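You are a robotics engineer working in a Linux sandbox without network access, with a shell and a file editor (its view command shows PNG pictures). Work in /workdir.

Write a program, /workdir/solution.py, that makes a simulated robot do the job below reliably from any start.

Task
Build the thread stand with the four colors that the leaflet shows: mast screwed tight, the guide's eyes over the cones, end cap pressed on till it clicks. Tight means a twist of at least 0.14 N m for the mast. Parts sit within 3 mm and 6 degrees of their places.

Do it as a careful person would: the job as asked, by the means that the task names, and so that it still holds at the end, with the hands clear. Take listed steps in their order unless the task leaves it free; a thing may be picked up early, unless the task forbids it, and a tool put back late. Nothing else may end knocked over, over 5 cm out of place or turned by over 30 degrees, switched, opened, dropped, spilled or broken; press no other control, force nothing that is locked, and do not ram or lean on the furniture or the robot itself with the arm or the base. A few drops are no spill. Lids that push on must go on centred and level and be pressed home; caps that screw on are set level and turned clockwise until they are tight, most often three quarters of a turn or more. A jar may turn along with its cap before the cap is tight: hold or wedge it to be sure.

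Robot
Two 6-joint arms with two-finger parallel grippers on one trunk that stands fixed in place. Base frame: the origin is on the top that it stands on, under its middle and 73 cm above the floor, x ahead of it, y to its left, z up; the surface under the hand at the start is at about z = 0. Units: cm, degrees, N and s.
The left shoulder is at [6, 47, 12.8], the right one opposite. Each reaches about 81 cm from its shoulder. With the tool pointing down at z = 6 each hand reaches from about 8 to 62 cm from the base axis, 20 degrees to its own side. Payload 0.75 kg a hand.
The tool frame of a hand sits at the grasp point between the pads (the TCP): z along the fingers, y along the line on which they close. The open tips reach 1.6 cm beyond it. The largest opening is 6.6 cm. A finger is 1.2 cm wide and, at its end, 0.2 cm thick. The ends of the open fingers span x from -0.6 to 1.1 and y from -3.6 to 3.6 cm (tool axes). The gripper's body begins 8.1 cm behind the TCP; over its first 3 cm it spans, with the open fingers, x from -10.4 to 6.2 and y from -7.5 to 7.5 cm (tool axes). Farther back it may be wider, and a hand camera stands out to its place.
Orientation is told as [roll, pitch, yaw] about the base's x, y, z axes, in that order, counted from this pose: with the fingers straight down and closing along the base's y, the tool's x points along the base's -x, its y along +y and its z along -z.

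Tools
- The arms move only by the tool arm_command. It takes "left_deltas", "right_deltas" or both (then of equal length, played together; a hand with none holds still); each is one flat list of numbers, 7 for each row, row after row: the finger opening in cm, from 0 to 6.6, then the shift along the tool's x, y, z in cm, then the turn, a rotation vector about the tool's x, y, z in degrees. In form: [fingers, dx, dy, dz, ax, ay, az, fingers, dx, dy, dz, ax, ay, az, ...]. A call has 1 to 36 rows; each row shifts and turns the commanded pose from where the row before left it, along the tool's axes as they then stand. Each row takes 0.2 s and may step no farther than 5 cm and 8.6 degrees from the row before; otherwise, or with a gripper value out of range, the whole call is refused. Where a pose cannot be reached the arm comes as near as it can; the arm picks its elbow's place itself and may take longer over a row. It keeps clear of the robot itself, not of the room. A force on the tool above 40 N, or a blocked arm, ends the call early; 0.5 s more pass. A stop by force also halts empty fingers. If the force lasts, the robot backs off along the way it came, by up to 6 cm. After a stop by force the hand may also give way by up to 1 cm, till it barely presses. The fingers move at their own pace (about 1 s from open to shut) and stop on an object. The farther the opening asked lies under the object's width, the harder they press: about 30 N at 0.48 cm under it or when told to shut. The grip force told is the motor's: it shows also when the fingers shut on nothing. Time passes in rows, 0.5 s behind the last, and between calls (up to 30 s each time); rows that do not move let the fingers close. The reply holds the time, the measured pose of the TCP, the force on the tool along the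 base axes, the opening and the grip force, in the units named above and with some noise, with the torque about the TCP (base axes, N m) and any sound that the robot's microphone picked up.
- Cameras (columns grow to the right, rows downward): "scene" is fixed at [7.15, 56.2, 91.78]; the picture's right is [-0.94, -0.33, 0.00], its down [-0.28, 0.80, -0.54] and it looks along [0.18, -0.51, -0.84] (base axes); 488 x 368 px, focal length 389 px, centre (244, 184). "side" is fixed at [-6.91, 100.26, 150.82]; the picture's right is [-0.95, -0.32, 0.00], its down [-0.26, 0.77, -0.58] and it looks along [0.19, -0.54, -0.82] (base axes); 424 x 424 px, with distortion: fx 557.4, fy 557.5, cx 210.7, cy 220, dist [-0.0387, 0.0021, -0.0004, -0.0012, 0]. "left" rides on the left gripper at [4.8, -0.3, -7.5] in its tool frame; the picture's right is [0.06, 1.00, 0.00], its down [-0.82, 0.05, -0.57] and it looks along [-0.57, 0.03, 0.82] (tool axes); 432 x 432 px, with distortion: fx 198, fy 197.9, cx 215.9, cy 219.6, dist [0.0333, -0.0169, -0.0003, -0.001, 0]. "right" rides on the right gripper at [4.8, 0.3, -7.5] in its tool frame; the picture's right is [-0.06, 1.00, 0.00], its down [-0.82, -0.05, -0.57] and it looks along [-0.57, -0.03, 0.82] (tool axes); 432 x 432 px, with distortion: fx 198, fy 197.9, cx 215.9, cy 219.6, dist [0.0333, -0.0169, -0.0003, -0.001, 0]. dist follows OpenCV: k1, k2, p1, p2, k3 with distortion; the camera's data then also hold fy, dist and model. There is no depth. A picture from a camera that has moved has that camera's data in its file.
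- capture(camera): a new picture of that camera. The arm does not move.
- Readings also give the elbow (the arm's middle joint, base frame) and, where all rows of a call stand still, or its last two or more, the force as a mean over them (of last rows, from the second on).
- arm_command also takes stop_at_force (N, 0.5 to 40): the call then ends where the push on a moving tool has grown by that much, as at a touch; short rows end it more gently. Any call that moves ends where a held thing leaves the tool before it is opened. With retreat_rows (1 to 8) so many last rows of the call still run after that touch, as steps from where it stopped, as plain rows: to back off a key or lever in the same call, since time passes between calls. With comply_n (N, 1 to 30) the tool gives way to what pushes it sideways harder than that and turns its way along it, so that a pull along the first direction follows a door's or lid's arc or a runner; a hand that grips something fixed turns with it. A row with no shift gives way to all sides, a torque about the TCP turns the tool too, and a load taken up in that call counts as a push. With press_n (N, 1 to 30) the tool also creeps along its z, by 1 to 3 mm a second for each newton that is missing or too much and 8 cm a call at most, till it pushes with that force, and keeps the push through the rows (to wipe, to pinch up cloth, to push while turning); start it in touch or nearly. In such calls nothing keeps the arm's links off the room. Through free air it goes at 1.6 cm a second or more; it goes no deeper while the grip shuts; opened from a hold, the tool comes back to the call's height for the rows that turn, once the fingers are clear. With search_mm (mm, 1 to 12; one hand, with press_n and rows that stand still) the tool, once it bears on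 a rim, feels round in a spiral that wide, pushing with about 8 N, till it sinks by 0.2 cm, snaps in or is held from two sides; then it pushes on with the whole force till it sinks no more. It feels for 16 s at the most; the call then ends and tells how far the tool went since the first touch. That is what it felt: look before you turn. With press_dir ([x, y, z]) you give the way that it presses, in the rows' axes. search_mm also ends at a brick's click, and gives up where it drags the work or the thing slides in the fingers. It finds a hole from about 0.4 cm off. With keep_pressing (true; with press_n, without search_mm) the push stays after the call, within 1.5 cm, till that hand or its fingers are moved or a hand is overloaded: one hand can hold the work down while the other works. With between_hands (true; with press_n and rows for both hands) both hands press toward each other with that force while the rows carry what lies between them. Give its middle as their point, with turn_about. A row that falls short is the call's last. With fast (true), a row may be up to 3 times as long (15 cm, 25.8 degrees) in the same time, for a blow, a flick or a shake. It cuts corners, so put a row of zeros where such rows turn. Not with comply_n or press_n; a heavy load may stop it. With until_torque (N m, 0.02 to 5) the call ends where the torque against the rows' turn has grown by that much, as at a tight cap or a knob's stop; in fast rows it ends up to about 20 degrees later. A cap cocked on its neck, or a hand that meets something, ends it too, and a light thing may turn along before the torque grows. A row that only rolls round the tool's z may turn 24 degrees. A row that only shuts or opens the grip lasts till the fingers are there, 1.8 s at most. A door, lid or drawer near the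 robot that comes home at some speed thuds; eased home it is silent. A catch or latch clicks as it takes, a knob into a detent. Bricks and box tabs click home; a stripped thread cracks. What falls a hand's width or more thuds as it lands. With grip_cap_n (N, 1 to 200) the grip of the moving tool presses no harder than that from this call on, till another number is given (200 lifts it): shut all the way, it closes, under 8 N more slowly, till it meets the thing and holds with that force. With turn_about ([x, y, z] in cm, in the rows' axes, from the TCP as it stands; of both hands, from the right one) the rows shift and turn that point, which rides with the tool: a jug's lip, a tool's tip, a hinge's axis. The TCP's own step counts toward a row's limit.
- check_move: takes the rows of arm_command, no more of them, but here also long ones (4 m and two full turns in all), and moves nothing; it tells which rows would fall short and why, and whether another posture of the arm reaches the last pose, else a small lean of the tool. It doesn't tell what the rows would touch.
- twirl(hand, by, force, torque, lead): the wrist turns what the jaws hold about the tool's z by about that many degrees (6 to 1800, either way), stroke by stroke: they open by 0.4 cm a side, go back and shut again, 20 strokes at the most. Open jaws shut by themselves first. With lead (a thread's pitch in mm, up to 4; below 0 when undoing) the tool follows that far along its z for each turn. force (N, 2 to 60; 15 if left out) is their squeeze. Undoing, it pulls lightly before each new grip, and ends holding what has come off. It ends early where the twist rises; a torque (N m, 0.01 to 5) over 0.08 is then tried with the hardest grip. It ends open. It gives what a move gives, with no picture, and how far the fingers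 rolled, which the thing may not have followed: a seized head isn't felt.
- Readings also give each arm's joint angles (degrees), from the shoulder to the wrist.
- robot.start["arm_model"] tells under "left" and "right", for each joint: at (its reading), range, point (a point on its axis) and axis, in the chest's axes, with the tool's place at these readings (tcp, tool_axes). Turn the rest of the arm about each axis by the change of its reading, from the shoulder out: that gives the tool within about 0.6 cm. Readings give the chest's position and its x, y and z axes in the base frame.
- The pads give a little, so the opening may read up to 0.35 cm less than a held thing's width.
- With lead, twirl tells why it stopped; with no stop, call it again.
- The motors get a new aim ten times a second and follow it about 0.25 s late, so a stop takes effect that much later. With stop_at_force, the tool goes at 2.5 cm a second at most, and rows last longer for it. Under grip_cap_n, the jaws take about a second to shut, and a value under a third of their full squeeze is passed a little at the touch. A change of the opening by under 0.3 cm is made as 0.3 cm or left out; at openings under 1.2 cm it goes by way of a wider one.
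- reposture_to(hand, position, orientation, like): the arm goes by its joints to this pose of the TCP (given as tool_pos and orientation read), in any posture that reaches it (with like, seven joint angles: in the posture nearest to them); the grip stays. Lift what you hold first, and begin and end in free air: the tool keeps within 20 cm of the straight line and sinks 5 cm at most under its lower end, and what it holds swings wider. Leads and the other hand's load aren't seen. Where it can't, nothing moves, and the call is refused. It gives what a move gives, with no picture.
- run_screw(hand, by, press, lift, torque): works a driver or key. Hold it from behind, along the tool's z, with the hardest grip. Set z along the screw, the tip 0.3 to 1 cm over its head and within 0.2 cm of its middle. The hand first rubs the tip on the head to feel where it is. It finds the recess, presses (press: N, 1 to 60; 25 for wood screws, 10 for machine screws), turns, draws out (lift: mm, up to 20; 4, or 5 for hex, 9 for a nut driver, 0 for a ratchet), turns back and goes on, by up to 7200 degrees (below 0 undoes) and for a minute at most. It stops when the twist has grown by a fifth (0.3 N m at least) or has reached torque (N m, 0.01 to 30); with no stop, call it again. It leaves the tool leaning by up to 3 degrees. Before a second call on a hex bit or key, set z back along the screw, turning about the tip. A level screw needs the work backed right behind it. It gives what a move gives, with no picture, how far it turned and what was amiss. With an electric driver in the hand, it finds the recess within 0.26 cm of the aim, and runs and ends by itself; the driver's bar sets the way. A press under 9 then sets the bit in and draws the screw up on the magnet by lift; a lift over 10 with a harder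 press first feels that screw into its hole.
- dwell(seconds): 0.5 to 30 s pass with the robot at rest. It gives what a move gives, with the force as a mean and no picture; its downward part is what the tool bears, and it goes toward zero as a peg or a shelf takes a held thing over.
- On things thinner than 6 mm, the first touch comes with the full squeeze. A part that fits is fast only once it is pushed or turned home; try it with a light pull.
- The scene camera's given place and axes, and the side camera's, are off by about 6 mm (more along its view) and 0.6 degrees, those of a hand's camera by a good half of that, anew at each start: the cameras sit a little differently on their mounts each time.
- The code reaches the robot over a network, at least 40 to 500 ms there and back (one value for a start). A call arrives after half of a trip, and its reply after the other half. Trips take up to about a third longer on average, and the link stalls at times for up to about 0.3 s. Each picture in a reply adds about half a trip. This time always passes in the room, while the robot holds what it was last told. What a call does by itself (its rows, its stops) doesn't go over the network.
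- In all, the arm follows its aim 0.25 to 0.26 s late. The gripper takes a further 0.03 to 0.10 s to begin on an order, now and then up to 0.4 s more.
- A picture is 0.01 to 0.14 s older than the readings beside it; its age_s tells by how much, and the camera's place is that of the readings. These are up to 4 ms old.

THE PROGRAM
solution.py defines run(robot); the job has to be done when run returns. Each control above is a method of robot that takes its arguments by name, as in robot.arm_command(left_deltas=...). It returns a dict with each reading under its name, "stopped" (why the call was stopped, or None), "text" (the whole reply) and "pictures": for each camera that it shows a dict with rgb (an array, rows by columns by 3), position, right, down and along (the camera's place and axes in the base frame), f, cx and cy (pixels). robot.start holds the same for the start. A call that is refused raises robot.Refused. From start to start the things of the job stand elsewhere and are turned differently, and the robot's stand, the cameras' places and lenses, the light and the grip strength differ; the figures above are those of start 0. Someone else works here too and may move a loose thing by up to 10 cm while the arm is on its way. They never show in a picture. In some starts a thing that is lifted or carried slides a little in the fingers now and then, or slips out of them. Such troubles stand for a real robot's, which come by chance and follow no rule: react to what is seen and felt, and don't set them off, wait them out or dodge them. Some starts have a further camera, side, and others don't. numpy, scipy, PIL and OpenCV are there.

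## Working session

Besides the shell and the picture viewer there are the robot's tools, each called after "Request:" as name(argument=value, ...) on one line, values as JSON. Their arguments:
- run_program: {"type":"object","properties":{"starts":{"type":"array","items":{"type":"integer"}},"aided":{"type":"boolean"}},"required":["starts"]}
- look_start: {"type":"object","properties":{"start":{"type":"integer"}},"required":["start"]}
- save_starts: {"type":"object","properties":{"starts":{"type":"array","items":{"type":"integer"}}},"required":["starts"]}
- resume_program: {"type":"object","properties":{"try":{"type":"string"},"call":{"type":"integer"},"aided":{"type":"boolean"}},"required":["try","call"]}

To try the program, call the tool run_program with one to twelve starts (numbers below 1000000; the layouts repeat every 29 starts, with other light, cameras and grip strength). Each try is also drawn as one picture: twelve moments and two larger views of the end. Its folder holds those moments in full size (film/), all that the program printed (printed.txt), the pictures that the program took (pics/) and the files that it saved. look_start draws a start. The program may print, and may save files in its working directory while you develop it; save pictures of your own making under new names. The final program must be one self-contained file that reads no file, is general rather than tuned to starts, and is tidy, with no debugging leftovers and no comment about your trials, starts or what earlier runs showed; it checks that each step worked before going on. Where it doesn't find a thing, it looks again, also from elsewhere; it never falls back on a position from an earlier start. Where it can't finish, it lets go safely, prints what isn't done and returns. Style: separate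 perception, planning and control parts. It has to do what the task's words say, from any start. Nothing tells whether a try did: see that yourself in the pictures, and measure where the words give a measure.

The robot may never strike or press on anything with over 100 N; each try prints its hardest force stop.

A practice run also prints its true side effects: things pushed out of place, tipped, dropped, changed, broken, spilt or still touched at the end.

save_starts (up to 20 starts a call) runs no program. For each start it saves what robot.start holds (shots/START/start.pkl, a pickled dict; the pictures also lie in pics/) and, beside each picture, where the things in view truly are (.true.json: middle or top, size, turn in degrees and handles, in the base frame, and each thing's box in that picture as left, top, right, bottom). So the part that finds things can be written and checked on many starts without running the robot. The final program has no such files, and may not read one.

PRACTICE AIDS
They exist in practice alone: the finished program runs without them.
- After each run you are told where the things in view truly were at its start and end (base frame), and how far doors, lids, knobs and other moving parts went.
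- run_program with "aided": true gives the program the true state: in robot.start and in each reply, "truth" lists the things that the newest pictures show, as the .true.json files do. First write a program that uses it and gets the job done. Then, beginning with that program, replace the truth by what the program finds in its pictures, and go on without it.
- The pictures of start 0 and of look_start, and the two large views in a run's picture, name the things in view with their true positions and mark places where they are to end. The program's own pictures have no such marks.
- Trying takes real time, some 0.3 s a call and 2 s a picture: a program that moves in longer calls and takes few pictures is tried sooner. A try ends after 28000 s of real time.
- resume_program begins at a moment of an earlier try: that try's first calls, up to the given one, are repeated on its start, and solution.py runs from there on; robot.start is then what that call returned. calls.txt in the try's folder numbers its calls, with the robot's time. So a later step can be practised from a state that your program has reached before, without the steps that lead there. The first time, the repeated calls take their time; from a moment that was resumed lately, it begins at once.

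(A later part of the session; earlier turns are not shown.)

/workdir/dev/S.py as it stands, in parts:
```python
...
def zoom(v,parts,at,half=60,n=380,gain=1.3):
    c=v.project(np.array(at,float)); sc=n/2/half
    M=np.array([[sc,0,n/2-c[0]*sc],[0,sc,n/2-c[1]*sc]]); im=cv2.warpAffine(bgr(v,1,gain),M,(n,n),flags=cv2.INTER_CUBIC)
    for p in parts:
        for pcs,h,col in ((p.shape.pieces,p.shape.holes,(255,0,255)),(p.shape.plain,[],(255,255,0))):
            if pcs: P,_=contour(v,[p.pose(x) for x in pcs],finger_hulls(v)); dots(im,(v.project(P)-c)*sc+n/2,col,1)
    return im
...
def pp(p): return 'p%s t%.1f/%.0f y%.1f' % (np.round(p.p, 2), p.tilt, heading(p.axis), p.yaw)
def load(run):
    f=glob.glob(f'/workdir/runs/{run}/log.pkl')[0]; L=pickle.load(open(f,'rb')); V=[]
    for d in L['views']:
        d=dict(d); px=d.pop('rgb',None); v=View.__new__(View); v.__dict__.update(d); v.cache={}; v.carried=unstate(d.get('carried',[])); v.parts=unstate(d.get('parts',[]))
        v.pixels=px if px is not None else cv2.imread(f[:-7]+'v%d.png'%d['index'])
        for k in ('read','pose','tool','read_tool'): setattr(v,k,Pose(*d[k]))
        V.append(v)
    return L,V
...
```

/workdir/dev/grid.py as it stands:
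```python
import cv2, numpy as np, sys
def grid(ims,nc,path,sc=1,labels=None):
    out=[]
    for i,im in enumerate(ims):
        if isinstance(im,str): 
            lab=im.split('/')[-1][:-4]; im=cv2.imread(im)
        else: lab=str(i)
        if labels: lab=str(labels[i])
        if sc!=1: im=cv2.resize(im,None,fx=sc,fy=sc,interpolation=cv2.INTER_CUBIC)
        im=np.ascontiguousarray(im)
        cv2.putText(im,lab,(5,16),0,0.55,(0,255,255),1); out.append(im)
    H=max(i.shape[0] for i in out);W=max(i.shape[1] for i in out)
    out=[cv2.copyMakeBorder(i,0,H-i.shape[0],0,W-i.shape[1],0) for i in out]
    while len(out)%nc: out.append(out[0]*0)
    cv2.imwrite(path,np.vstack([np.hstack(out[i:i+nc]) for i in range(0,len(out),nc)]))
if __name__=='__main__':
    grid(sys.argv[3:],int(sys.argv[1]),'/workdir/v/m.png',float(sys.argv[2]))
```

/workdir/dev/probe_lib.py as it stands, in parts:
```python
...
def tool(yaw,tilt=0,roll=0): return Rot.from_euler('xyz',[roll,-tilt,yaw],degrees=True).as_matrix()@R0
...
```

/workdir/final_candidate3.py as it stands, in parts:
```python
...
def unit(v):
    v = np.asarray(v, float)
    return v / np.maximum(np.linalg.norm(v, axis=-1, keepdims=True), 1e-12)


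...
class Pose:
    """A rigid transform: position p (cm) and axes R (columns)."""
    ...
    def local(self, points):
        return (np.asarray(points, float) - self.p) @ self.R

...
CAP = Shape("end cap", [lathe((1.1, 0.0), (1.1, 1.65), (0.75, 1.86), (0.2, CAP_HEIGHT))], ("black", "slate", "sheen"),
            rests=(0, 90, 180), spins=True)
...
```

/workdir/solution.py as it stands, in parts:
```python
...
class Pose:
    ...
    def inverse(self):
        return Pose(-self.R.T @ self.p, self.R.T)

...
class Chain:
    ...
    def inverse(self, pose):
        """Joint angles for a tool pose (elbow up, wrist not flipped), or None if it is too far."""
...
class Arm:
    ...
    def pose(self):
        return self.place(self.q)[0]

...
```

```bash
cd /workdir && cat src/40_fit.py
```

```text
# ======================================================================================
# Perception: fitting shapes to pictures
# ======================================================================================
QUARTER_TURN = np.array([[0.0, -1.0], [1.0, 0.0]])


def before_lens(local, nearest=0.7):
    """The part of a convex piece, in a camera's frame, that lies ahead of it."""
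    ahead = local[:, 2] > nearest
    a, b = local[ahead][::len(local) // 200 + 1, None], local[~ahead][::len(local) // 200 + 1]
    cuts = a + (b - a) * (nearest - a[..., 2:]) / (b[:, 2:] - a[..., 2:])
    return np.vstack([local[ahead], cuts.reshape(-1, 3)])


def hulls_of(view, pieces):
    """Outlines of convex pieces in the undistorted picture: (corners, their points in space)."""
    found = []
    for points in pieces:
        local = before_lens(view.pose.local(points))
        if len(local) >= 3:
            xy = local[:, :2] / local[:, 2:] * view.focal[0]
            order = cv2.convexHull(xy.astype(np.float32), returnPoints=False)[:, 0]
            if len(order) >= 3:
                found.append((xy[order], view.pose(local[order])))
    return found


def covered(xy, corners, margin):
    """Which points lie in a convex outline grown by a margin (pixels)."""
    hit = ((xy > corners.min(0) - margin - 1) & (xy < corners.max(0) + margin + 1)).all(1)
    if hit.any():
        out = unit(np.roll(corners, -1, 0) - corners) @ QUARTER_TURN
        hit[hit] = (xy[hit] @ out.T - np.sum(corners * out, 1)).max(1) < margin
    return hit


def finger_hulls(view):
    if "fingers" not in view.cache:
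        view.cache["fingers"] = hulls_of(view, [view.tool(p) for p in finger_shape(round(view.opening, 1)).pieces])
    return view.cache["fingers"]


def blockers(view, others, target=None):
    """Outlines of the fingers, their load and those other parts that may stand in front of a point."""
    limit = np.inf if target is None else np.linalg.norm(target - view.pose.p)
    pieces = [part.pose(piece) for part in [*others, *view.carried] for piece in part.shape.solids
              if part.shape not in (BASE, PEG_BLOCK, LEAFLET)]
    return finger_hulls(view) + hulls_of(view, [p for p in pieces if np.linalg.norm(p.mean(0) - view.pose.p) < limit])


def look_alike_hulls(view, shape, others):
    """Outlines of the parts against which a shape doesn't stand out."""
    return hulls_of(view, [part.pose(piece) for part in others for piece in part.shape.pieces
                           if part.shape is not LEAFLET and set(shape.materials) & set(part.shape.materials)])


def hidden(view, points, hulls, margin=3.0):
    """Which points lie outside the picture or behind one of these outlines."""
    local = view.pose.local(points)
    xy = local[:, :2] / np.maximum(local[:, 2:], 0.5) * view.focal[0]
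    out = ~view.inside(view.project(points), 4)
    for corners, _ in hulls:
        out |= covered(xy, corners, margin)
    return out


def contour(view, pieces, in_front, masks=(), spacing=2.5, margin=3.0):
    """Points along the joint outline of convex pieces, with their outward normals in the picture.
    What lies behind the outlines `in_front`, or within those of the `masks`, is left out."""
    hulls = hulls_of(view, pieces)
    points, normals = [np.zeros((0, 3))], [np.zeros((0, 2))]
    for hull in hulls:
        corners, space = (np.vstack([loop, loop[:1]]) for loop in hull)
        beyond = (np.abs(corners) > view.size / 2) * np.sign(corners)
        in_sight = ~(beyond[1:] * beyond[:-1] > 0).any(1)
        sides = np.minimum(np.linalg.norm(np.diff(corners, axis=0), axis=1), 400)
        length = np.r_[0, np.cumsum(sides * in_sight + 1e-6)]
        count = int(np.clip(length[-1] / spacing, 16, 300))
        at = np.interp((np.arange(count) + 0.5) * length[-1] / count, length, np.arange(len(length)))
        edge = np.minimum(at.astype(int), len(corners) - 2)
        along = space[edge + 1] - space[edge]
        found = space[edge] + along * (at - edge)[:, None]
        normal = unit(view.project(found + 0.01 * unit(along)) - view.project(found)) @ QUARTER_TURN
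        keep = ~hidden(view, found, in_front, margin) & (length[-1] > 20)
        local = view.pose.local(found)
        xy = local[:, :2] / local[:, 2:] * view.focal[0]
        for other, _ in hulls:
            keep &= ~covered(xy + normal, other, 0.0)
        for other, _ in masks:
            keep &= ~covered(xy, other, 1.0)
        points.append(found[keep])
        normals.append(normal[keep])
    return np.vstack(points), np.vstack(normals)


def find_edges(view, uv, normal, inside, reach, faint=False):
    """Along each normal, the colour step that leaves the region `inside`, or any step where there is no
    such region or its edge is faint: (offset, quality)."""
    offsets = np.arange(-reach - 3, reach + 3.01, 0.5)
    tangent = normal @ QUARTER_TURN
    lines = (uv[:, None, None] + normal[:, None, None] * offsets[:, None, None]
             + tangent[:, None, None] * np.array([[-1.0], [0.0], [1.0]]))
    colour = ndimage.gaussian_filter1d(sample(view.tone(), lines).mean(2), 1.2, axis=1)
    step = np.linalg.norm(colour[:, 7:-3] - colour[:, 3:-7], axis=2)
    score = np.sqrt(step) * 0.5
    if inside is not None:
        member = sample(inside, lines).mean(2)
        leaving = member[:, :-10] + member[:, 1:-9] - member[:, 10:] - member[:, 9:-1]
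        score *= np.maximum(leaving, 0.5 * np.reshape(faint, (-1, 1)))
    score *= (step >= np.roll(step, 1, 1)) & (step >= np.roll(step, -1, 1))
    score *= 1 / (1 + (offsets[5:-5] / (1.5 * reach)) ** 2)
    shift, strength = peak_offsets(score, offsets[5:-5], step)
    return shift, np.clip(strength / 0.25, 0, 1) ** 2 * view.inside(uv + normal * shift[:, None], 3)


def outlines(view, shape, pose, in_front, alike):
    """The edges that a shape should show: (points, normals, the region that they bound or None, which
    points may be too faint to see). Faint are shiny pieces and what stands before the outlines `alike`."""
    def faces_camera(rim, facing):
        return (pose.R @ facing) @ unit(view.pose.p - pose(rim.mean(0))) > 0.3

    masks = hulls_of(view, [pose(piece) for piece in shape.plain])
    points, normals = contour(view, [pose(piece) for piece in shape.pieces], in_front, masks)
    found = [(points, normals, view.share(*shape.materials), hidden(view, points, alike, 1.0)),
             contour(view, [pose(piece) for piece in shape.shiny], in_front, spacing=1.5) + (None, True)]
    for rim, facing in shape.holes:
        if faces_camera(rim, facing):
            points, normals = contour(view, [pose(rim)], in_front)
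            found.append((points, -normals, view.light(), False))
    for rim, facing in shape.rims:
        # From closer by, a rim shows double.
        if faces_camera(rim, facing) and np.linalg.norm(view.pose.p - pose(rim.mean(0))) > 11:
            over = [pose(piece) for piece in shape.pieces + shape.plain
                    if (piece @ facing).min() > rim[0] @ facing - 0.01]
            found.append(contour(view, [pose(rim)], in_front + hulls_of(view, over), (), 1.0, 1.0) + (None, False))
    for wire in shape.wires:
        if np.linalg.norm(view.pose.p - pose(wire.mean(0))) < 14.5:
            body = hulls_of(view, [pose(piece) for piece in shape.pieces])
            found.append(contour(view, [pose(wire)], in_front + body, spacing=2.0) + (None, True))
    return [edges for edges in found if len(edges[0]) >= 6]


class Fit:
    """A fitted pose with the share of the outline that bears it out, how many points that is, a grade
    that also counts how closely they do, and its support: what speaks for it less what speaks against it."""

    def __init__(self, pose, misfits=()):
        misfits = np.r_[misfits, np.inf]
        self.pose, self.share, self.count = pose, np.mean(misfits < 1.0), int(np.sum(misfits < 1.0))
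        self.grade = np.mean(1 / (1 + (misfits / 0.7) ** 2))
        self.support = (self.grade - 0.35) * len(misfits)

    def holds(self, share=0.55, count=25):
        return self.share >= share and self.count >= count


def best_fit(fits):
    return max(fits, key=lambda fit: fit.grade)


def fit_pose(views, shape, prior, spread, others=(), reaches=(6, 3, 2), start=None, pivot=(0, 0, 0)):
    """Moves a shape until its outline lies on the edges in the pictures. `spread` is how far it may stray
    from the prior pose: turn (degrees) about its point `pivot`, and shift (cm), along the base's axes."""
    pose, weights = start or prior, np.array(spread, float) ** -2.0
    target = None if shape is BASE else pose(shape.pieces[0].mean(0))
    obstructions = [(blockers(view, others, target), look_alike_hulls(view, shape, others)) for view in views]
    for reach in reaches:
        slopes, misfits, qualities, faint = [], [], [], []
        for view, (in_front, alike) in zip(views, obstructions):
            for points, normal, inside, excused in outlines(view, shape, pose, in_front, alike):
                uv = view.project(points)
                offset, quality = find_edges(view, uv, normal, inside, reach, excused)
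                push = np.stack([np.sum((view.project(points + 0.01 * e) - uv) * normal, 1)
                                 for e in np.eye(3)], 1) / 0.01
                slopes.append(np.hstack([np.radians(cross(points - pose(pivot), push)), push]))
                misfits.append(offset)
                qualities.append(quality)
                faint.append(np.broadcast_to(excused, len(points)))
        if not slopes:
            return Fit(pose)
        slope, misfit, quality = np.vstack(slopes), np.concatenate(misfits), np.concatenate(qualities)
        strayed, step = np.r_[rotvec(pose.R @ prior.R.T), pose(pivot) - prior(pivot)], np.zeros(6)
        for scale in reach * np.array([1.0, 0.6, 0.4, 0.3, 0.25]):
            weight = quality / (1 + ((misfit - slope @ step) / scale) ** 2) ** 2 / max(scale, 1.0) ** 2
            step = np.linalg.solve(slope.T @ (slope * weight[:, None]) + np.diag(weights),
                                   slope.T @ (misfit * weight) - weights * strayed)
        pose = pose.turned(step[:3], pose(pivot)).shifted(step[3:])
    left = np.where(quality > 0.3, np.abs(misfit - slope @ step), np.inf)
    return Fit(pose, left[(left < 1.0) | ~np.concatenate(faint)])
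```

```bash
cd /workdir && grep -n "def fit_load" -A48 solution.py; sed -n 395,450p solution.py; grep -n "def look" -A22 solution.py | tail -60; cat > dev/t150.py <<'E'
from S import *
L,V=load('072_start195')
ims=[]
for i in (131,132,133,136,138,167,197,198,200,226):
    v=V[i]; c=v.carried[0]
    ims.append(zoom(v,[c],c.middle,half=45,n=400,gain=2.2)); print(i,pp(v.tool.inverse()@c.pose), np.linalg.norm(c.middle-v.pose.p).round(2))
cv2.imwrite('/workdir/v/d195.png',np.vstack([np.hstack(ims[:5]),np.hstack(ims[5:])]))
E
cd dev && python3 t150.py
```

```text
1189:def fit_load(view, load, others):
1190-    """Finds a held part in the hand's picture; it may have slid or pivoted between the pads.
1191-    Before the boss, whose edge is much like its own, the mast's socket can't be made out."""
1192-    def fitted(prior, **options):
1193-        spread = (3, 3, 0.01 if load.shape is MAST else 3, 0.25, 0.25, 0.4)
1194-        fit = fit_pose([view], load.shape, prior, spread, others, pivot=prior.local(pads), **options)
1195-        return fit if pinched(view, load.shape, fit.pose) else Fit(prior)
1196-
1197-    prior, pads = view.tool @ load.pose, view.tool([0, 0, 1.1])
1198-    bases = [part.pose for part in others if part.shape is BASE]
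1199-    if load.shape is MAST and any(flat_distance(backdrop(view, prior, base), BOSS) < 2.4 for base in bases):
1200-        view.carried = [Part(MAST, prior)]
1201-        return False
1202-    starts = [prior] + [prior.turned(turn, pads) for turn in ring(1.0, 0.0, count=4) if load.shape is MAST]
1203-    fit = best_fit(fitted(prior, start=start) for start in starts)
1204-    if fit.share < 0.75 or load.shape in (MAST, GUIDE):  # a dark collar or a long bar may fit where it is not
1205-        fit = better_fit(fit, [fitted(slip, reaches=WIDE_SEARCH)
1206-                               for slip in likely_slips(view, load.shape, prior, pads)])
1207-    load.unseen = 0 if fit.holds(0.45, 20) else load.unseen + 1
1208-    if not load.unseen:
1209-        load.pose = view.tool.inverse() @ fit.pose
1210-    view.carried = [Part(load.shape, view.tool @ load.pose)]
1211-    return not load.unseen
1212-
1213-
1214-class Room:
1215-    """The board and the parts that lie about or are fitted to the base."""
1216-
1217-    def __init__(self, calibration):
1218-        self.calibration, self.parts = calibration, []
1219-        self.feet = [chain.shoulder for chain in calibration.chains.values()]
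1220-
1221-    @property
1222-    def board(self):
1223-        return self.calibration.board
1224-
1225-    def all(self, shape):
1226-        return [part for part in self.parts if part.shape is shape]
1227-
1228-    def one(self, shape):
1229-        for part in self.all(shape):
1230-            return part
1231-        raise Trouble(f"the {shape.name} is not in sight")
1232-
1233-    def others(self, part):
1234-        return [other for other in self.parts if other is not part]
1235-
1236-    def place(self, part, pose):
1237-        part.pose = pose

def grow(mask, pixels):
    """A mask grown by so many pixels, or shrunk if the number is negative."""
    kernel = cv2.getStructuringElement(cv2.MORPH_ELLIPSE, (2 * abs(pixels) + 1,) * 2)
    return (cv2.dilate if pixels > 0 else cv2.erode)(mask.astype(np.uint8), kernel) > 0


def peak_offsets(score, offsets, curve=None):
    """For each row, where the score peaks (between samples) and how high."""
    curve = score if curve is None else curve
    k = np.clip(score.argmax(1), 1, score.shape[1] - 2)
    i = np.arange(len(k))
    a, b, c = curve[i, k - 1], curve[i, k], curve[i, k + 1]
    fine = np.clip(0.5 * (a - c) / np.minimum(a - 2 * b + c, -1e-9), -1, 1)
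    return offsets[k] + fine * (offsets[1] - offsets[0]), score[i, k]


def material_odds(colour):
    """Likelihood of each material for the pixels of a balanced picture. On top of these comes "sheen":
    a glossy black face that mirrors a brightly lit table has its hue, but is far darker."""
    logs = np.log(np.asarray(colour, np.float32) + 10)
    redness, blueness = logs[..., 0] - logs[..., 1], logs[..., 2] - logs[..., 1]
    light = logs.mean(-1)
    odds = {}
    for name, (rgb, hue_spread, darker, lighter) in MATERIALS.items():
        r, g, b = (float(v) for v in np.log(np.array(rgb) + 10.0))
        off = light - (r + g + b) / 3
        cost = (((redness - (r - g)) ** 2 + (blueness - (b - g)) ** 2) / hue_spread ** 2
                + np.where(off < 0, off / darker, off / lighter) ** 2)
        odds[name] = (1 + cost / 5) ** -4 / (hue_spread * 10)
    total = sum(odds.values()) + 1e-4
    around = ndimage.maximum_filter(light, 41)
    mirroring = np.clip(np.minimum(around - 4.95, around - light - 0.7) / 0.15, 0, 1)
    odds["sheen"] = (odds["table"] + odds["beige"] + odds["yellow"]) * mirroring
    return {name: value / total for name, value in odds.items()}


class View:
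    """One picture with its lens and its place. `pose` is the best estimate of the true place."""

    def __init__(self, picture, hand, q, tool, opening):
        self.pixels, self.gains = np.asarray(picture["rgb"], np.uint8), np.ones(3)
        u, _, vt = np.linalg.svd(np.array([picture["right"], picture["down"], picture["along"]], float).T)
        self.read = self.pose = Pose(picture["position"], u @ vt)
        self.focal = np.array([picture["f"], picture.get("fy", picture["f"])], float)
        self.centre = np.array([picture["cx"], picture["cy"]], float) - 0.5
        self.dist = np.array(picture.get("dist", np.zeros(5)), float)
        self.size = np.array(self.pixels.shape[1::-1])
        self.hand, self.q, self.opening = hand, q, opening
        self.read_tool = self.tool = tool
        self.carried, self.cache = [], {}

    @property
    def rgb(self):
        return self.pixels.astype(np.float32)

1599-
1600-class Planner:
1601-    """Finds the easiest way to bring a part to its seat: straight there, or by way of a free spot,
1602-    where it changes hands or holds."""
1603-
1604-    def __init__(self, room, arms, step):
1605-        self.room, self.arms, self.step, self.shape = room, arms, step, step.shape
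1606-        self.seat = room.one(BASE).pose @ step.seat
1607-        self.candidates = [part for part in room.all(self.shape) if not part.seat]
1608-        self.lone = self.candidates[0] if len(self.candidates) == 1 else None
1609-        self.space = functools.cache(lambda arm, opening, ignore: Space(room, arm, opening, ignore=ignore))
1610-        self.fitting, self.from_spot = functools.cache(self._fitting), functools.cache(self._from_spot)
--
1986:    def look(self, arm):
1987-        view = self.picture(arm)
1988-        self.calibration.add(view)
1989-        return view
1990-
1991-
1992-# ======================================================================================
1993-# Control: looking, picking and placing
1994-# ======================================================================================
1995-# Tool poses (x, y, z, yaw, lean) of the left hand, mirrored for the right one, that overlook the table.
1996-INNER_SURVEY = [(27, 17, 30, -35, 0), (31, 19, 30, -80, -12), (30, 24, 30, 100, 0)]
1997-OUTER_SURVEY = [(26, 20, 30, 10, 15), (35, 30, 30, -20, -7), (36, 38, 31, 80, -5), (30, 47, 31, 30, -10),
1998-                (38, 50, 30, -70, 12)]
1999-PARKING = [(25, 36, 33, -20, 0), (24, 28, 35, -35, 0), (30, 44, 35, -10, 0), (32, 32, 38, -25, 0)]
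2000-EMPTY = 0.4  # fingers shut farther than this hold nothing
2001-
2002-
2003-def mirrored(arm, spot, shift=(0, 0, 0)):
2004-    x, y, z, yaw, lean = spot
2005-    side = 1 if arm.hand == "left" else -1
2006-    return tool_pose(np.array([x, side * y, z]) + shift, side * yaw, lean)
2007-
2008-
--
2054:    def look(self, arm):
2055-        view = self.hands.look(arm)
2056-        if arm.load:
2057-            if arm.opening < EMPTY:
2058-                raise Trouble(f"the {arm.load.shape.name} has slipped out of the fingers")
2059-            if fit_load(view, arm.load, self.room.parts):
2060-                arm.width = arm.opening
2061-            arm.load.doubted = abs(arm.opening - arm.width) > 0.15 or arm.load.unseen > 1 or barely_held(arm.load)
2062-        self.room.check(view)
2063-        return view
2064-
2065-    def sweep(self, arms, spots, shift, take):
2066-        """Pictures from survey poses, which lie above everything on the table."""
2067-        views = []
2068-        for spot in spots:
2069-            self.hands.follow({arm: joint_path([arm.q, arm.solve(mirrored(arm, spot, shift))]) for arm in arms}, 4.2)
2070-            views += [take(arm) for arm in arms]
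2071-        return views
2072-
2073-    def first_survey(self):
2074-        """Looks over the table, calibrates the arms on the board and finds the parts."""
2075-        hands, calibration = self.hands, self.hands.calibration
2076-        views = [hands.picture(arm) for arm in self.arms]
131 p[ 0.46 -0.02  1.84] t150.4/-179 y32.8 9.88
132 p[ 0.46 -0.07  1.97] t150.0/-179 y32.8 10.07
133 p[ 0.47 -0.06  2.04] t149.8/-179 y32.9 10.14
136 p[ 0.36 -0.01  2.27] t148.3/-180 y33.3 10.41
138 p[ 0.33 -0.05  2.34] t146.7/-180 y33.8 10.53
167 p[ 0.35 -0.03  2.3 ] t147.2/-180 y34.5 10.52
197 p[ 0.23 -0.    2.06] t160.0/179 y-77.4 9.61
198 p[ 0.2  -0.01  2.07] t160.3/179 y-77.4 9.62
200 p[0.23 0.01 2.07] t160.6/179 y-77.4 9.6
226 p[ 0.33 -0.07  2.1 ] t160.5/178 y54.3 9.54
```

View /workdir/v/d195.png

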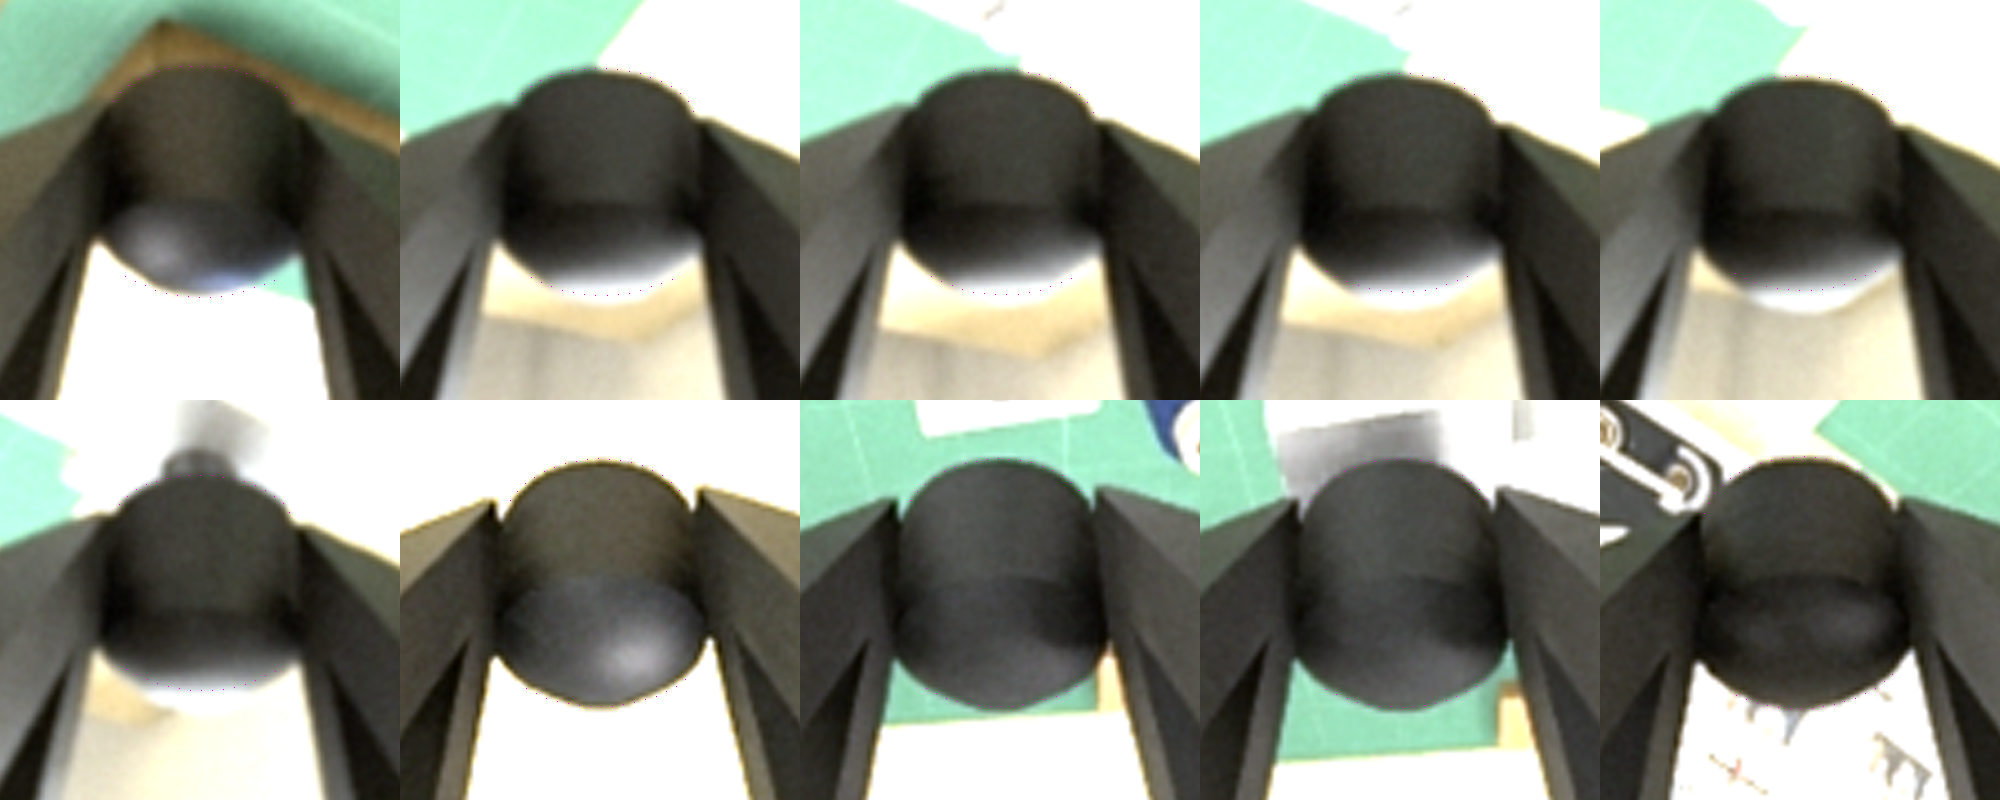

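```bash
cd /workdir/dev && cat > t151.py <<'E'
from S import *
import re
for d in sorted(glob.glob('/workdir/runs/0[4-7]*_start*/log.pkl')):
    run=d.split('/')[-2]
    try: L=pickle.load(open(d,'rb'))
    except Exception: continue
    out=[];prev=None
    for v in L['views']:
        c=[c for c in v.get('carried',[]) if c[0]=='end cap']
        if not c:
            prev=None; continue
        tool=Pose(*v['tool']); pose=tool.inverse()@Pose(*c[0][1]); cam=tool.local(Pose(*v['pose']).p); m=pose(CAP.middle)
        if prev is None: prev=m; out.append('|%.2f'%np.linalg.norm(m-cam)); continue
        ray=unit(prev-cam); s=m-prev; out.append('%+.2f/%.2f'%(s@ray,np.linalg.norm(s-ray*(s@ray))))
    if out: print(run[:3],run[9:],' '.join(out[:12]))
E
python3 t151.py; cd ..; for d in runs/0[5-7]*_start*; do [ -f $d/note.txt ] && awk '/^PICK end cap/{p=1} p&&/^ load/{print; p=0}' $d/note.txt | sed 's/ turned.*//; s/.*slid//' ; done | tr '\n' ' '
```

```text
040 115 |9.65 +0.03/0.10 +0.03/0.12 -0.02/0.14
040 119 |10.13 +0.10/0.12 |9.99 +0.01/0.03 +0.03/0.02 +0.02/0.03
040 123 |9.33 +0.07/0.09 +0.04/0.09 +0.07/0.07
040 124 |9.40 +0.00/0.01 +0.01/0.08 -0.02/0.06
040 125 |9.88 +0.01/0.05 -0.00/0.06 +0.01/0.04
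040 126 |9.27 +0.02/0.05 -0.03/0.06 -0.03/0.08 -0.04/0.10
040 128 |9.80 -0.04/0.05 +0.05/0.03 -0.22/0.05
040 129 |10.43 -0.01/0.04 +0.04/0.07 -0.03/0.05
040 130 |9.94 -0.02/0.05 -0.03/0.07 -0.06/0.04
040 132 |9.25 -0.00/0.13 |9.49 +0.04/0.03 +0.05/0.04 +0.08/0.09 +0.06/0.03 +0.07/0.02 +0.04/0.06
040 136 |9.48 +0.10/0.03 +0.13/0.04 +0.12/0.08 +0.09/0.03 +0.12/0.05 +0.09/0.05 +0.10/0.02
043 127 |10.62 +0.04/0.00 +0.01/0.05 +0.01/0.04
043 131 |9.83 -0.02/0.13 -0.02/0.15 -0.03/0.10
043 133 |9.38 +0.03/0.04 +0.05/0.06 +0.04/0.03
043 134 |9.66 +0.08/0.04 +0.11/0.05 +0.13/0.06
043 135 |10.85 -0.02/0.07 -0.03/0.08 -0.05/0.07
043 137 |9.75 +0.14/0.15 +0.13/0.15 +0.14/0.17 +0.12/0.17 +0.12/0.16
043 139 |10.14 -0.06/0.07 -0.05/0.09 -0.04/0.08
043 140 |9.96 +0.00/0.06 +0.03/0.07 +0.02/0.06 -0.01/0.07
043 141 |9.13 -0.10/0.09 -0.12/0.08 -0.14/0.08
043 142 |10.09 +0.05/0.09 +0.08/0.09 +0.04/0.06
043 143 |9.95 +0.02/0.10 -0.06/0.08 -0.03/0.10
043 144 |10.17 +0.11/0.11 +0.12/0.07 +0.10/0.08
048 145 |10.17 +0.01/0.03 +0.04/0.01 -0.03/0.01
048 146 |10.17 +0.54/0.11 +0.61/0.15 +0.58/0.18 +0.56/0.16
048 147 |10.58 +0.04/0.03 +0.04/0.05 +0.03/0.03
048 148 |9.82 -0.00/0.00 |10.23 +0.00/0.02 +0.03/0.06 -0.02/0.02
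048 149 |9.74 +0.05/0.02 +0.05/0.01 -0.01/0.05
048 150 |9.91 +0.01/0.06 +0.02/0.04 -0.01/0.04
048 151 |9.86 +0.08/0.11 +0.10/0.11 +0.06/0.10
048 152 |10.18 +0.02/0.08 +0.04/0.05 +0.10/0.03
048 153 |10.19 +0.01/0.03 +0.03/0.02 +0.03/0.03
048 154 |9.25 +0.03/0.05 +0.02/0.05 +0.01/0.03
048 155 |9.96 +0.01/0.05 +0.01/0.04 +0.01/0.03
048 156 |9.62 +0.05/0.06 +0.02/0.03 +0.02/0.06
050 157 |9.72 -0.06/0.02 -0.08/0.05 -0.16/0.02 -0.17/0.03
050 158 |10.01 +0.10/0.07 +0.19/0.00 +0.09/0.04
050 160 |10.04 +0.07/0.04 +0.03/0.04 +0.04/0.02
050 161 |10.12 +0.04/0.08 |10.30 +0.06/0.07 +0.10/0.05 +0.08/0.01
050 163 |9.90 -0.00/0.04 +0.03/0.07 +0.02/0.03 -0.01/0.04
050 164 |10.17 -0.03/0.03 -0.04/0.07 -0.05/0.08
050 165 |9.74 +0.05/0.03 +0.09/0.04 +0.07/0.04 +0.10/0.02
050 166 |10.27 +1.37/0.23 |9.71 -0.07/0.03 -0.05/0.03 -0.07/0.05
050 168 |10.36 +0.02/0.07 +0.04/0.12 -0.01/0.06
050 169 |10.07 +0.03/0.11 -0.03/0.11 +0.01/0.07 +0.03/0.07 +0.06/0.10 +0.05/0.11
053 1 |9.62
053 11 |10.51 |10.37 +0.15/0.02
053 12 |9.58 |9.65 +0.04/0.05 +0.09/0.06 +0.06/0.04
053 18 |10.57 +0.09/0.04 +0.20/0.09 +0.23/0.09 +0.23/0.07
053 21 |9.95 |9.64 +0.15/0.16 +0.23/0.09 +0.22/0.12
053 25 |9.23
053 4 |10.54 +0.07/0.04 +0.14/0.03 +0.11/0.02
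053 5 |9.17 |9.25 +0.02/0.03 +0.00/0.04 +0.05/0.03
053 9 |9.91 |9.84 +0.01/0.09 +0.03/0.04 +0.04/0.07 +0.05/0.05 +0.06/0.09 +0.04/0.07 +0.03/0.08
056 11 |10.58 -0.00/0.08 |10.66 +0.05/0.07 |10.56 +0.61/0.21 |10.58 +0.07/0.04 +0.10/0.08 +0.04/0.07
059 170 |9.89 +0.05/0.02 +0.02/0.02 +0.04/0.01 +0.01/0.03 +0.02/0.03
059 179 |10.13 +0.06/0.09 +0.10/0.06 +0.07/0.08
068 161 |10.13 +0.07/0.10 |10.43 -0.01/0.02 +0.03/0.04 +0.02/0.03
068 170 |9.88 +0.05/0.02 +0.08/0.03 +0.04/0.04 +0.06/0.02
068 173 |10.03 +0.15/0.12 +0.15/0.07 +0.13/0.07
068 177 |9.68 -0.00/0.00 |9.87 +0.08/0.04 +0.05/0.04 -0.01/0.03
068 179 |10.02 +0.11/0.07 +0.06/0.08 +0.08/0.06 +0.07/0.05
068 25 |9.28 +0.02/0.07 -0.02/0.10 -0.03/0.08
070 164 |10.03 -0.00/0.02 -0.03/0.06 -0.05/0.07 -0.05/0.05
070 166 |10.25 +0.00/0.14 |9.76 -0.02/0.03 +0.06/0.09 +0.06/0.09
070 190 |9.94 +0.02/0.11 |10.26 +0.06/0.05 +0.08/0.02 +0.09/0.02
072 195 |9.88 +0.12/0.08 +0.18/0.11 +0.20/0.09 +0.28/0.09 +0.45/0.11 +0.52/0.14 +0.55/0.12 +0.57/0.14 +0.54/0.14 +0.53/0.12 +0.56/0.13
072 205 |10.18 -0.00/0.03 -0.02/0.04 +0.00/0.01
 [ 0.02  0.06 -0.21]  [-0.04 -0.1   0.15]  [-0.1   0.1   0.14]  [ 0.02  0.03 -0.07]  [-0.11 -0.01  0.22]  [-0.06 -0.06  0.13]  [-0.14 -0.05  0.27]  [-0.05 -0.12  0.1 ]  [-0.04  0.08  0.13]  [-0.02  0.05 -0.  ]  [-0.04 -0.01 -0.03]  [-0.02 -0.06  0.14]  [-0.09 -0.08  0.3 ]  [-0.02 -0.    0.08]  [ 0.06 -0.06 -0.08]  [-0.05 -0.   -0.17]  [-0.02 -0.06  0.  ]  [-0.08  0.03  0.05]  [-0.07 -0.    0.17]  [ 0.07 -0.1  -0.09]  [-0.02 -0.11  0.04]  [-0.08 -0.08  0.18]  [-0.13 -0.05  0.18]  [-0.06  0.03  0.16]  [-0.06  0.06  0.16]  [-0.04  0.05  0.13]  [ 0.01 -0.07 -0.03]  [-0.09  0.02  0.14]  [-0.11 -0.06  0.11]  [-0.08 -0.06  0.1 ]  [-0.03 -0.13  0.02]  [-0.13 -0.03  0.14]  [0.14 0.   0.02]  [-0.03 -0.01  0.2 ]  [-0.   -0.13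 -0.  ]  [-0.    0.01  0.18]  [-0.07 -0.11  0.18]  [-0.16 -0.02  0.27]  [-0.04 -0.02  0.11]  [ 0.08 -0.08  0.05]  [-0.09 -0.01  0.24]  [-0.05  0.07  0.13]  [0.01 0.08 0.02]  [-0.01  0.   -0.06]  [-0.04  0.05  0.23]  [ 0.05 -0.03 -0.08]  [ 0.01 -0.04  0.03]  [-0.06  0.    0.05]  [ 0.09  0.03 -0.2 ]  [-0.08 -0.02  0.14]  [-0.21  0.03  0.17]  [-0.04 -0.03  0.13]  [-0.11  0.04  0.16] 
```

```bash
cd /workdir && grep -n "^class Part" -A28 solution.py; grep -n "^def pinched" -A16 solution.py; grep -n "^def better_fit" -A12 solution.py; grep -n "^def likely_slips" -A22 solution.py; grep -n "^class Search" -A28 solution.py; sed -n 1510,1598p solution.py
```

```text
346:class Part:
347-    """A thing in the room: its shape, where it is believed to be and, once fitted, its seat on the base."""
348-
349-    def __init__(self, shape, pose):
350-        self.shape, self.pose, self.seat = shape, pose, None
351-        self.doubted = self.screwed = False
352-        self.unseen = 0  # looks in a row that did not show it in the fingers
353-
354-    @property
355-    def middle(self):
356-        return self.pose(self.shape.middle)
357-
358-
359-# ======================================================================================
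360-# Perception: pictures and self-calibration
361-# ======================================================================================
362-BOARD_TOP = 0.9
363-BOARD_HALF = np.array([13.5, 45.0])
364-BOARD_COLOUR = np.array([76.0, 112.0, 93.0])
365-PAPER_WHITE = 205.0
366-BOARD_GRID = 5.08
367-BOARD_GRID_ORIGIN = np.array([2.16, 2.54])
368-
369-# Balanced colour, how far its hue strays, and how much darker and lighter it gets (log scale).
370-MATERIALS = {
371-    "board": ((70, 104, 86), 0.07, 0.4, 0.2),
372-    "table": ((171, 163, 132), 0.04, 0.3, 0.2),
373-    "yellow": ((142, 109, 26), 0.25, 0.4, 0.3),
374-    "beige": ((134, 115, 82), 0.06, 0.3, 0.25),
1149:def pinched(view, shape, pose):
1150-    """Whether a part at this pose is as wide between the pads as the fingers stand."""
1151-    pads = [view.tool(PAD + [0, side * view.opening / 2, 0]) for side in (-1, 1)]
1152-    return abs(sum(shape.distances(pose.local(pad)).min() for pad in pads)) < 0.7
1153-
1154-
1155-def barely_held(load):
1156-    """Whether the guide has slid so far that only a corner of the pads is left on it."""
1157-    return load.shape is GUIDE and np.sum(GUIDE.distances(load.pose.local(PAD)) < 0) <= 3
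1158-
1159-
1160-def likely_slips(view, shape, prior, pads):
1161-    """The poses into which a held part has most likely slid or pivoted."""
1162-    (along, closing), sinks = view.tool.R.T[:2], np.arange(-1.0, 4.6, 0.5)
1163-    if shape is MAST:
1164-        return ([prior.shifted(-prior.axis * sink) for sink in sinks]
1165-                + [prior.turned(closing * pivot, pads) for pivot in range(-30, 31, 2)])
1177:def better_fit(near, far):
1178-    """A fit found near the last pose, unless one of those found farther off is plainly better."""
1179-    best = max(far, key=lambda fit: fit.support)
1180-    return best if best.holds(0.68, 20) and best.support > near.support + 3 + 0.1 * near.count else near
1181-
1182-
1183-def backdrop(view, mast, base):
1184-    """The place on the base, in its own frame, before which a view shows the socket of a held mast."""
1185-    eye, rim = base.local(view.pose.p), base.local(mast(UP * SOCKET_HEIGHT))
1186-    return eye + (rim - eye) * (BOSS[2] - eye[2]) / (rim[2] - eye[2])
1187-
1188-
1189-def fit_load(view, load, others):
1160:def likely_slips(view, shape, prior, pads):
1161-    """The poses into which a held part has most likely slid or pivoted."""
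1162-    (along, closing), sinks = view.tool.R.T[:2], np.arange(-1.0, 4.6, 0.5)
1163-    if shape is MAST:
1164-        return ([prior.shifted(-prior.axis * sink) for sink in sinks]
1165-                + [prior.turned(closing * pivot, pads) for pivot in range(-30, 31, 2)])
1166-    poses = [prior.shifted(along * side - prior.axis * sink).turned(closing * pivot, pads)
1167-             for pivot in range(-100, 101, 10) for sink in sinks for side in (-1, -0.5, 0, 0.5, 1)]
1168-    return sorted(poses, key=lambda pose: -contrast(view, shape, pose))[:20]
1169-
1170-
1171-def leanings(shape, pose):
1172-    """A pose and, for the mast, those into which it tips on its foot while it is not screwed on."""
1173-    leans = np.vstack([ring(lean, 0.0, count=int(2.2 * lean)) for lean in (3, 6, 9, 12)]) if shape is MAST else []
1174-    return [pose] + [pose.turned(lean) for lean in leans]
1175-
1176-
1177-def better_fit(near, far):
1178-    """A fit found near the last pose, unless one of those found farther off is plainly better."""
1179-    best = max(far, key=lambda fit: fit.support)
1180-    return best if best.holds(0.68, 20) and best.support > near.support + 3 + 0.1 * near.count else near
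1181-
1182-
1546:class Search:
1547-    """Where a pin may really be, as offsets from where it is seen, after each miss."""
1548-    OFFSETS = block(np.linspace(-0.8, 0.8, 41), np.linspace(-0.8, 0.8, 41), (0,))
1549-
1550-    def __init__(self, play):
1551-        self.play, self.odds = play, (1 + np.sum(self.OFFSETS ** 2, 1) / (1.5 * play) ** 2) ** -2
1552-
1553-    def missed(self, offset):
1554-        self.odds *= 1 - 0.7 * np.exp(-np.sum((self.OFFSETS - offset)[:, :2] ** 2, 1) / self.play ** 2)
1555-
1556-    def likeliest(self):
1557-        return self.OFFSETS[ndimage.gaussian_filter(self.odds.reshape(41, 41), 2.5).argmax()]
1558-
1559-
1560-class Step:
1561-    """Fitting one part: its seat on the base, and the part that it goes onto."""
1562-
1563-    def __init__(self, shape, on_support, support=BASE, support_seat=(0, 0, 0)):
1564-        self.shape, self.on_support, self.support = shape, on_support, support
1565-        self.seat, self.handling = Pose(on_support + support_seat), HANDLING[shape]
1566-
1567-    def stations(self, base):
1568-        """Poses of the part on its pin, from the seat upward."""
1569-        return [base @ self.seat.raised(height) for height in np.arange(0, self.handling.entry, 1.0)]
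1570-
1571-    def accepts(self, base, pose):
1572-        """Whether a part at this pose sits on the seat."""
1573-        at = (base @ self.seat).inverse() @ pose
1574-        wobble = 0.06 * self.seat.p[2]


class Handling:
    """How a sort of part is held and fitted. It meets its pin `entry` above its seat and goes on if it is
    within `play` of it, in a hold that leans by `lean` at most. Set down tipped by up to `slack`, it rights
    itself. `relay` is the cost of setting it down on its way. The holds `across` it, and then the snug ones,
    only serve to shift it when it has fallen where no other hold gets at it."""

    def __init__(self, holds, entry, play, lean, slack, relay=6.0, across=()):
        self.holds, self.across = holds, across
        self.snug = [Hold(hold.pose, hold.width, snug=True) for hold in (*holds, *across)]
        self.entry, self.play, self.lean, self.slack, self.relay = entry, play, lean, slack, relay


ACROSS = (-110, -95, -80, -68, 68, 80, 95, 110)
CONE_ACROSS = ACROSS + (-125, 125)
HANDLING = {
    HOLDER: Handling(round_holds(2.4, 3.8, (0, 10, 20, 30, 40), 0.2) + round_holds(2.0, 3.9, (-60, 60)),
                     6.2, 0.18, 43, 22,
                     across=round_holds(2.4, 3.8, ACROSS, 0.4) + round_holds(0.3, 5.3, (-142, 142))),
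    MAST: Handling(round_holds(19.6, 2.5, (0, 8, 15, 22, 30)), 0.86, 0.11, 36, 0, relay=40.0),
    GUIDE: Handling(guide_holds(-2.9, 1.2) + guide_holds(0.0, 2.6, 3.0), 2.55, 0.14, 50, 45),
    CAP: Handling(round_holds(1.0, 2.1, (0, 10, 20, 30, -55, 55), 1.05), 1.15, 0.16, 38, 22,
                  across=round_holds(1.0, 2.1, ACROSS + (-142, 142), 1.05)),
    **{cone: Handling(round_holds(7.2, 4.4, (0, 10, 20, 30, 40, 48))
                      + round_holds(6.5, 4.4, (-52, -44, 44, 52), cost=1.0), 5.75, 0.5, 58, 8,
                      across=round_holds(6.2, 4.5, CONE_ACROSS, 0.2) + round_holds(3.2, 5.1, CONE_ACROSS, 0.2))
       for cone in CONES.values()},
}
# The low edge of the shut finger tips on the cap's middle (off it, the cap binds); the fingers astride the guide's bar.
DOME_HOLDS = [Hold(tool_pose(UP * CAP_HEIGHT, yaw, lean) @ Pose((-1.1, 0, -1.6)), 0.0)
              for yaw in range(0, 360, 20) for lean in (10, 20, 30)]
BAR_HOLDS = [Hold(tool_pose((x, -4.9, 1.2), yaw, lean), 1.0)
             for x in (-8.5, 8.5) for yaw in (0, 180) for lean in range(-30, 31, 15)]


class Search:
    """Where a pin may really be, as offsets from where it is seen, after each miss."""
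    OFFSETS = block(np.linspace(-0.8, 0.8, 41), np.linspace(-0.8, 0.8, 41), (0,))

    def __init__(self, play):
        self.play, self.odds = play, (1 + np.sum(self.OFFSETS ** 2, 1) / (1.5 * play) ** 2) ** -2

    def missed(self, offset):
        self.odds *= 1 - 0.7 * np.exp(-np.sum((self.OFFSETS - offset)[:, :2] ** 2, 1) / self.play ** 2)

    def likeliest(self):
        return self.OFFSETS[ndimage.gaussian_filter(self.odds.reshape(41, 41), 2.5).argmax()]


class Step:
    """Fitting one part: its seat on the base, and the part that it goes onto."""

    def __init__(self, shape, on_support, support=BASE, support_seat=(0, 0, 0)):
        self.shape, self.on_support, self.support = shape, on_support, support
        self.seat, self.handling = Pose(on_support + support_seat), HANDLING[shape]

    def stations(self, base):
        """Poses of the part on its pin, from the seat upward."""
        return [base @ self.seat.raised(height) for height in np.arange(0, self.handling.entry, 1.0)]

    def accepts(self, base, pose):
        """Whether a part at this pose sits on the seat."""
        at = (base @ self.seat).inverse() @ pose
        wobble = 0.06 * self.seat.p[2]
        return (np.hypot(*at.p[:2]) < 0.45 + wobble and -0.9 < at.p[2] < (0.8 if self.shape is CAP else 0.45)
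                and at.tilt < (4 if self.shape is MAST else 9) and (self.shape.spins or abs(at.yaw) < 2.5))


def assembly_steps(colours):
    """The leaflet's steps in their order. The mast's seat is the start of its thread."""
    mast = BOSS + UP * MAST_SEATED
    return ([Step(HOLDER, pin + UP * 0.1) for pin in PINS]
            + [Step(CONES[colour], pin + UP * 0.55) for colour, pin in zip(colours, PINS)]
            + [Step(MAST, BOSS + UP * MAST_STARTED), Step(GUIDE, UP * COLLAR[1], MAST, mast),
               Step(CAP, UP * HUB_HEIGHT, GUIDE, mast + UP * COLLAR[1])])


def look_alikes(shape, pose, count=24):
    """The poses in which a part looks just as in this one."""
    if not shape.spins:
        return [pose]
    plain = Pose(pose.p, rot(UP * heading(pose.axis)) @ rot([0, pose.tilt, 0]))
    return [plain @ flat_pose(0, 0, 0, 360 * k / count) for k in range(count)]


def cheapest(options):
    return min(options, key=lambda option: option[0], default=(np.inf,))
```

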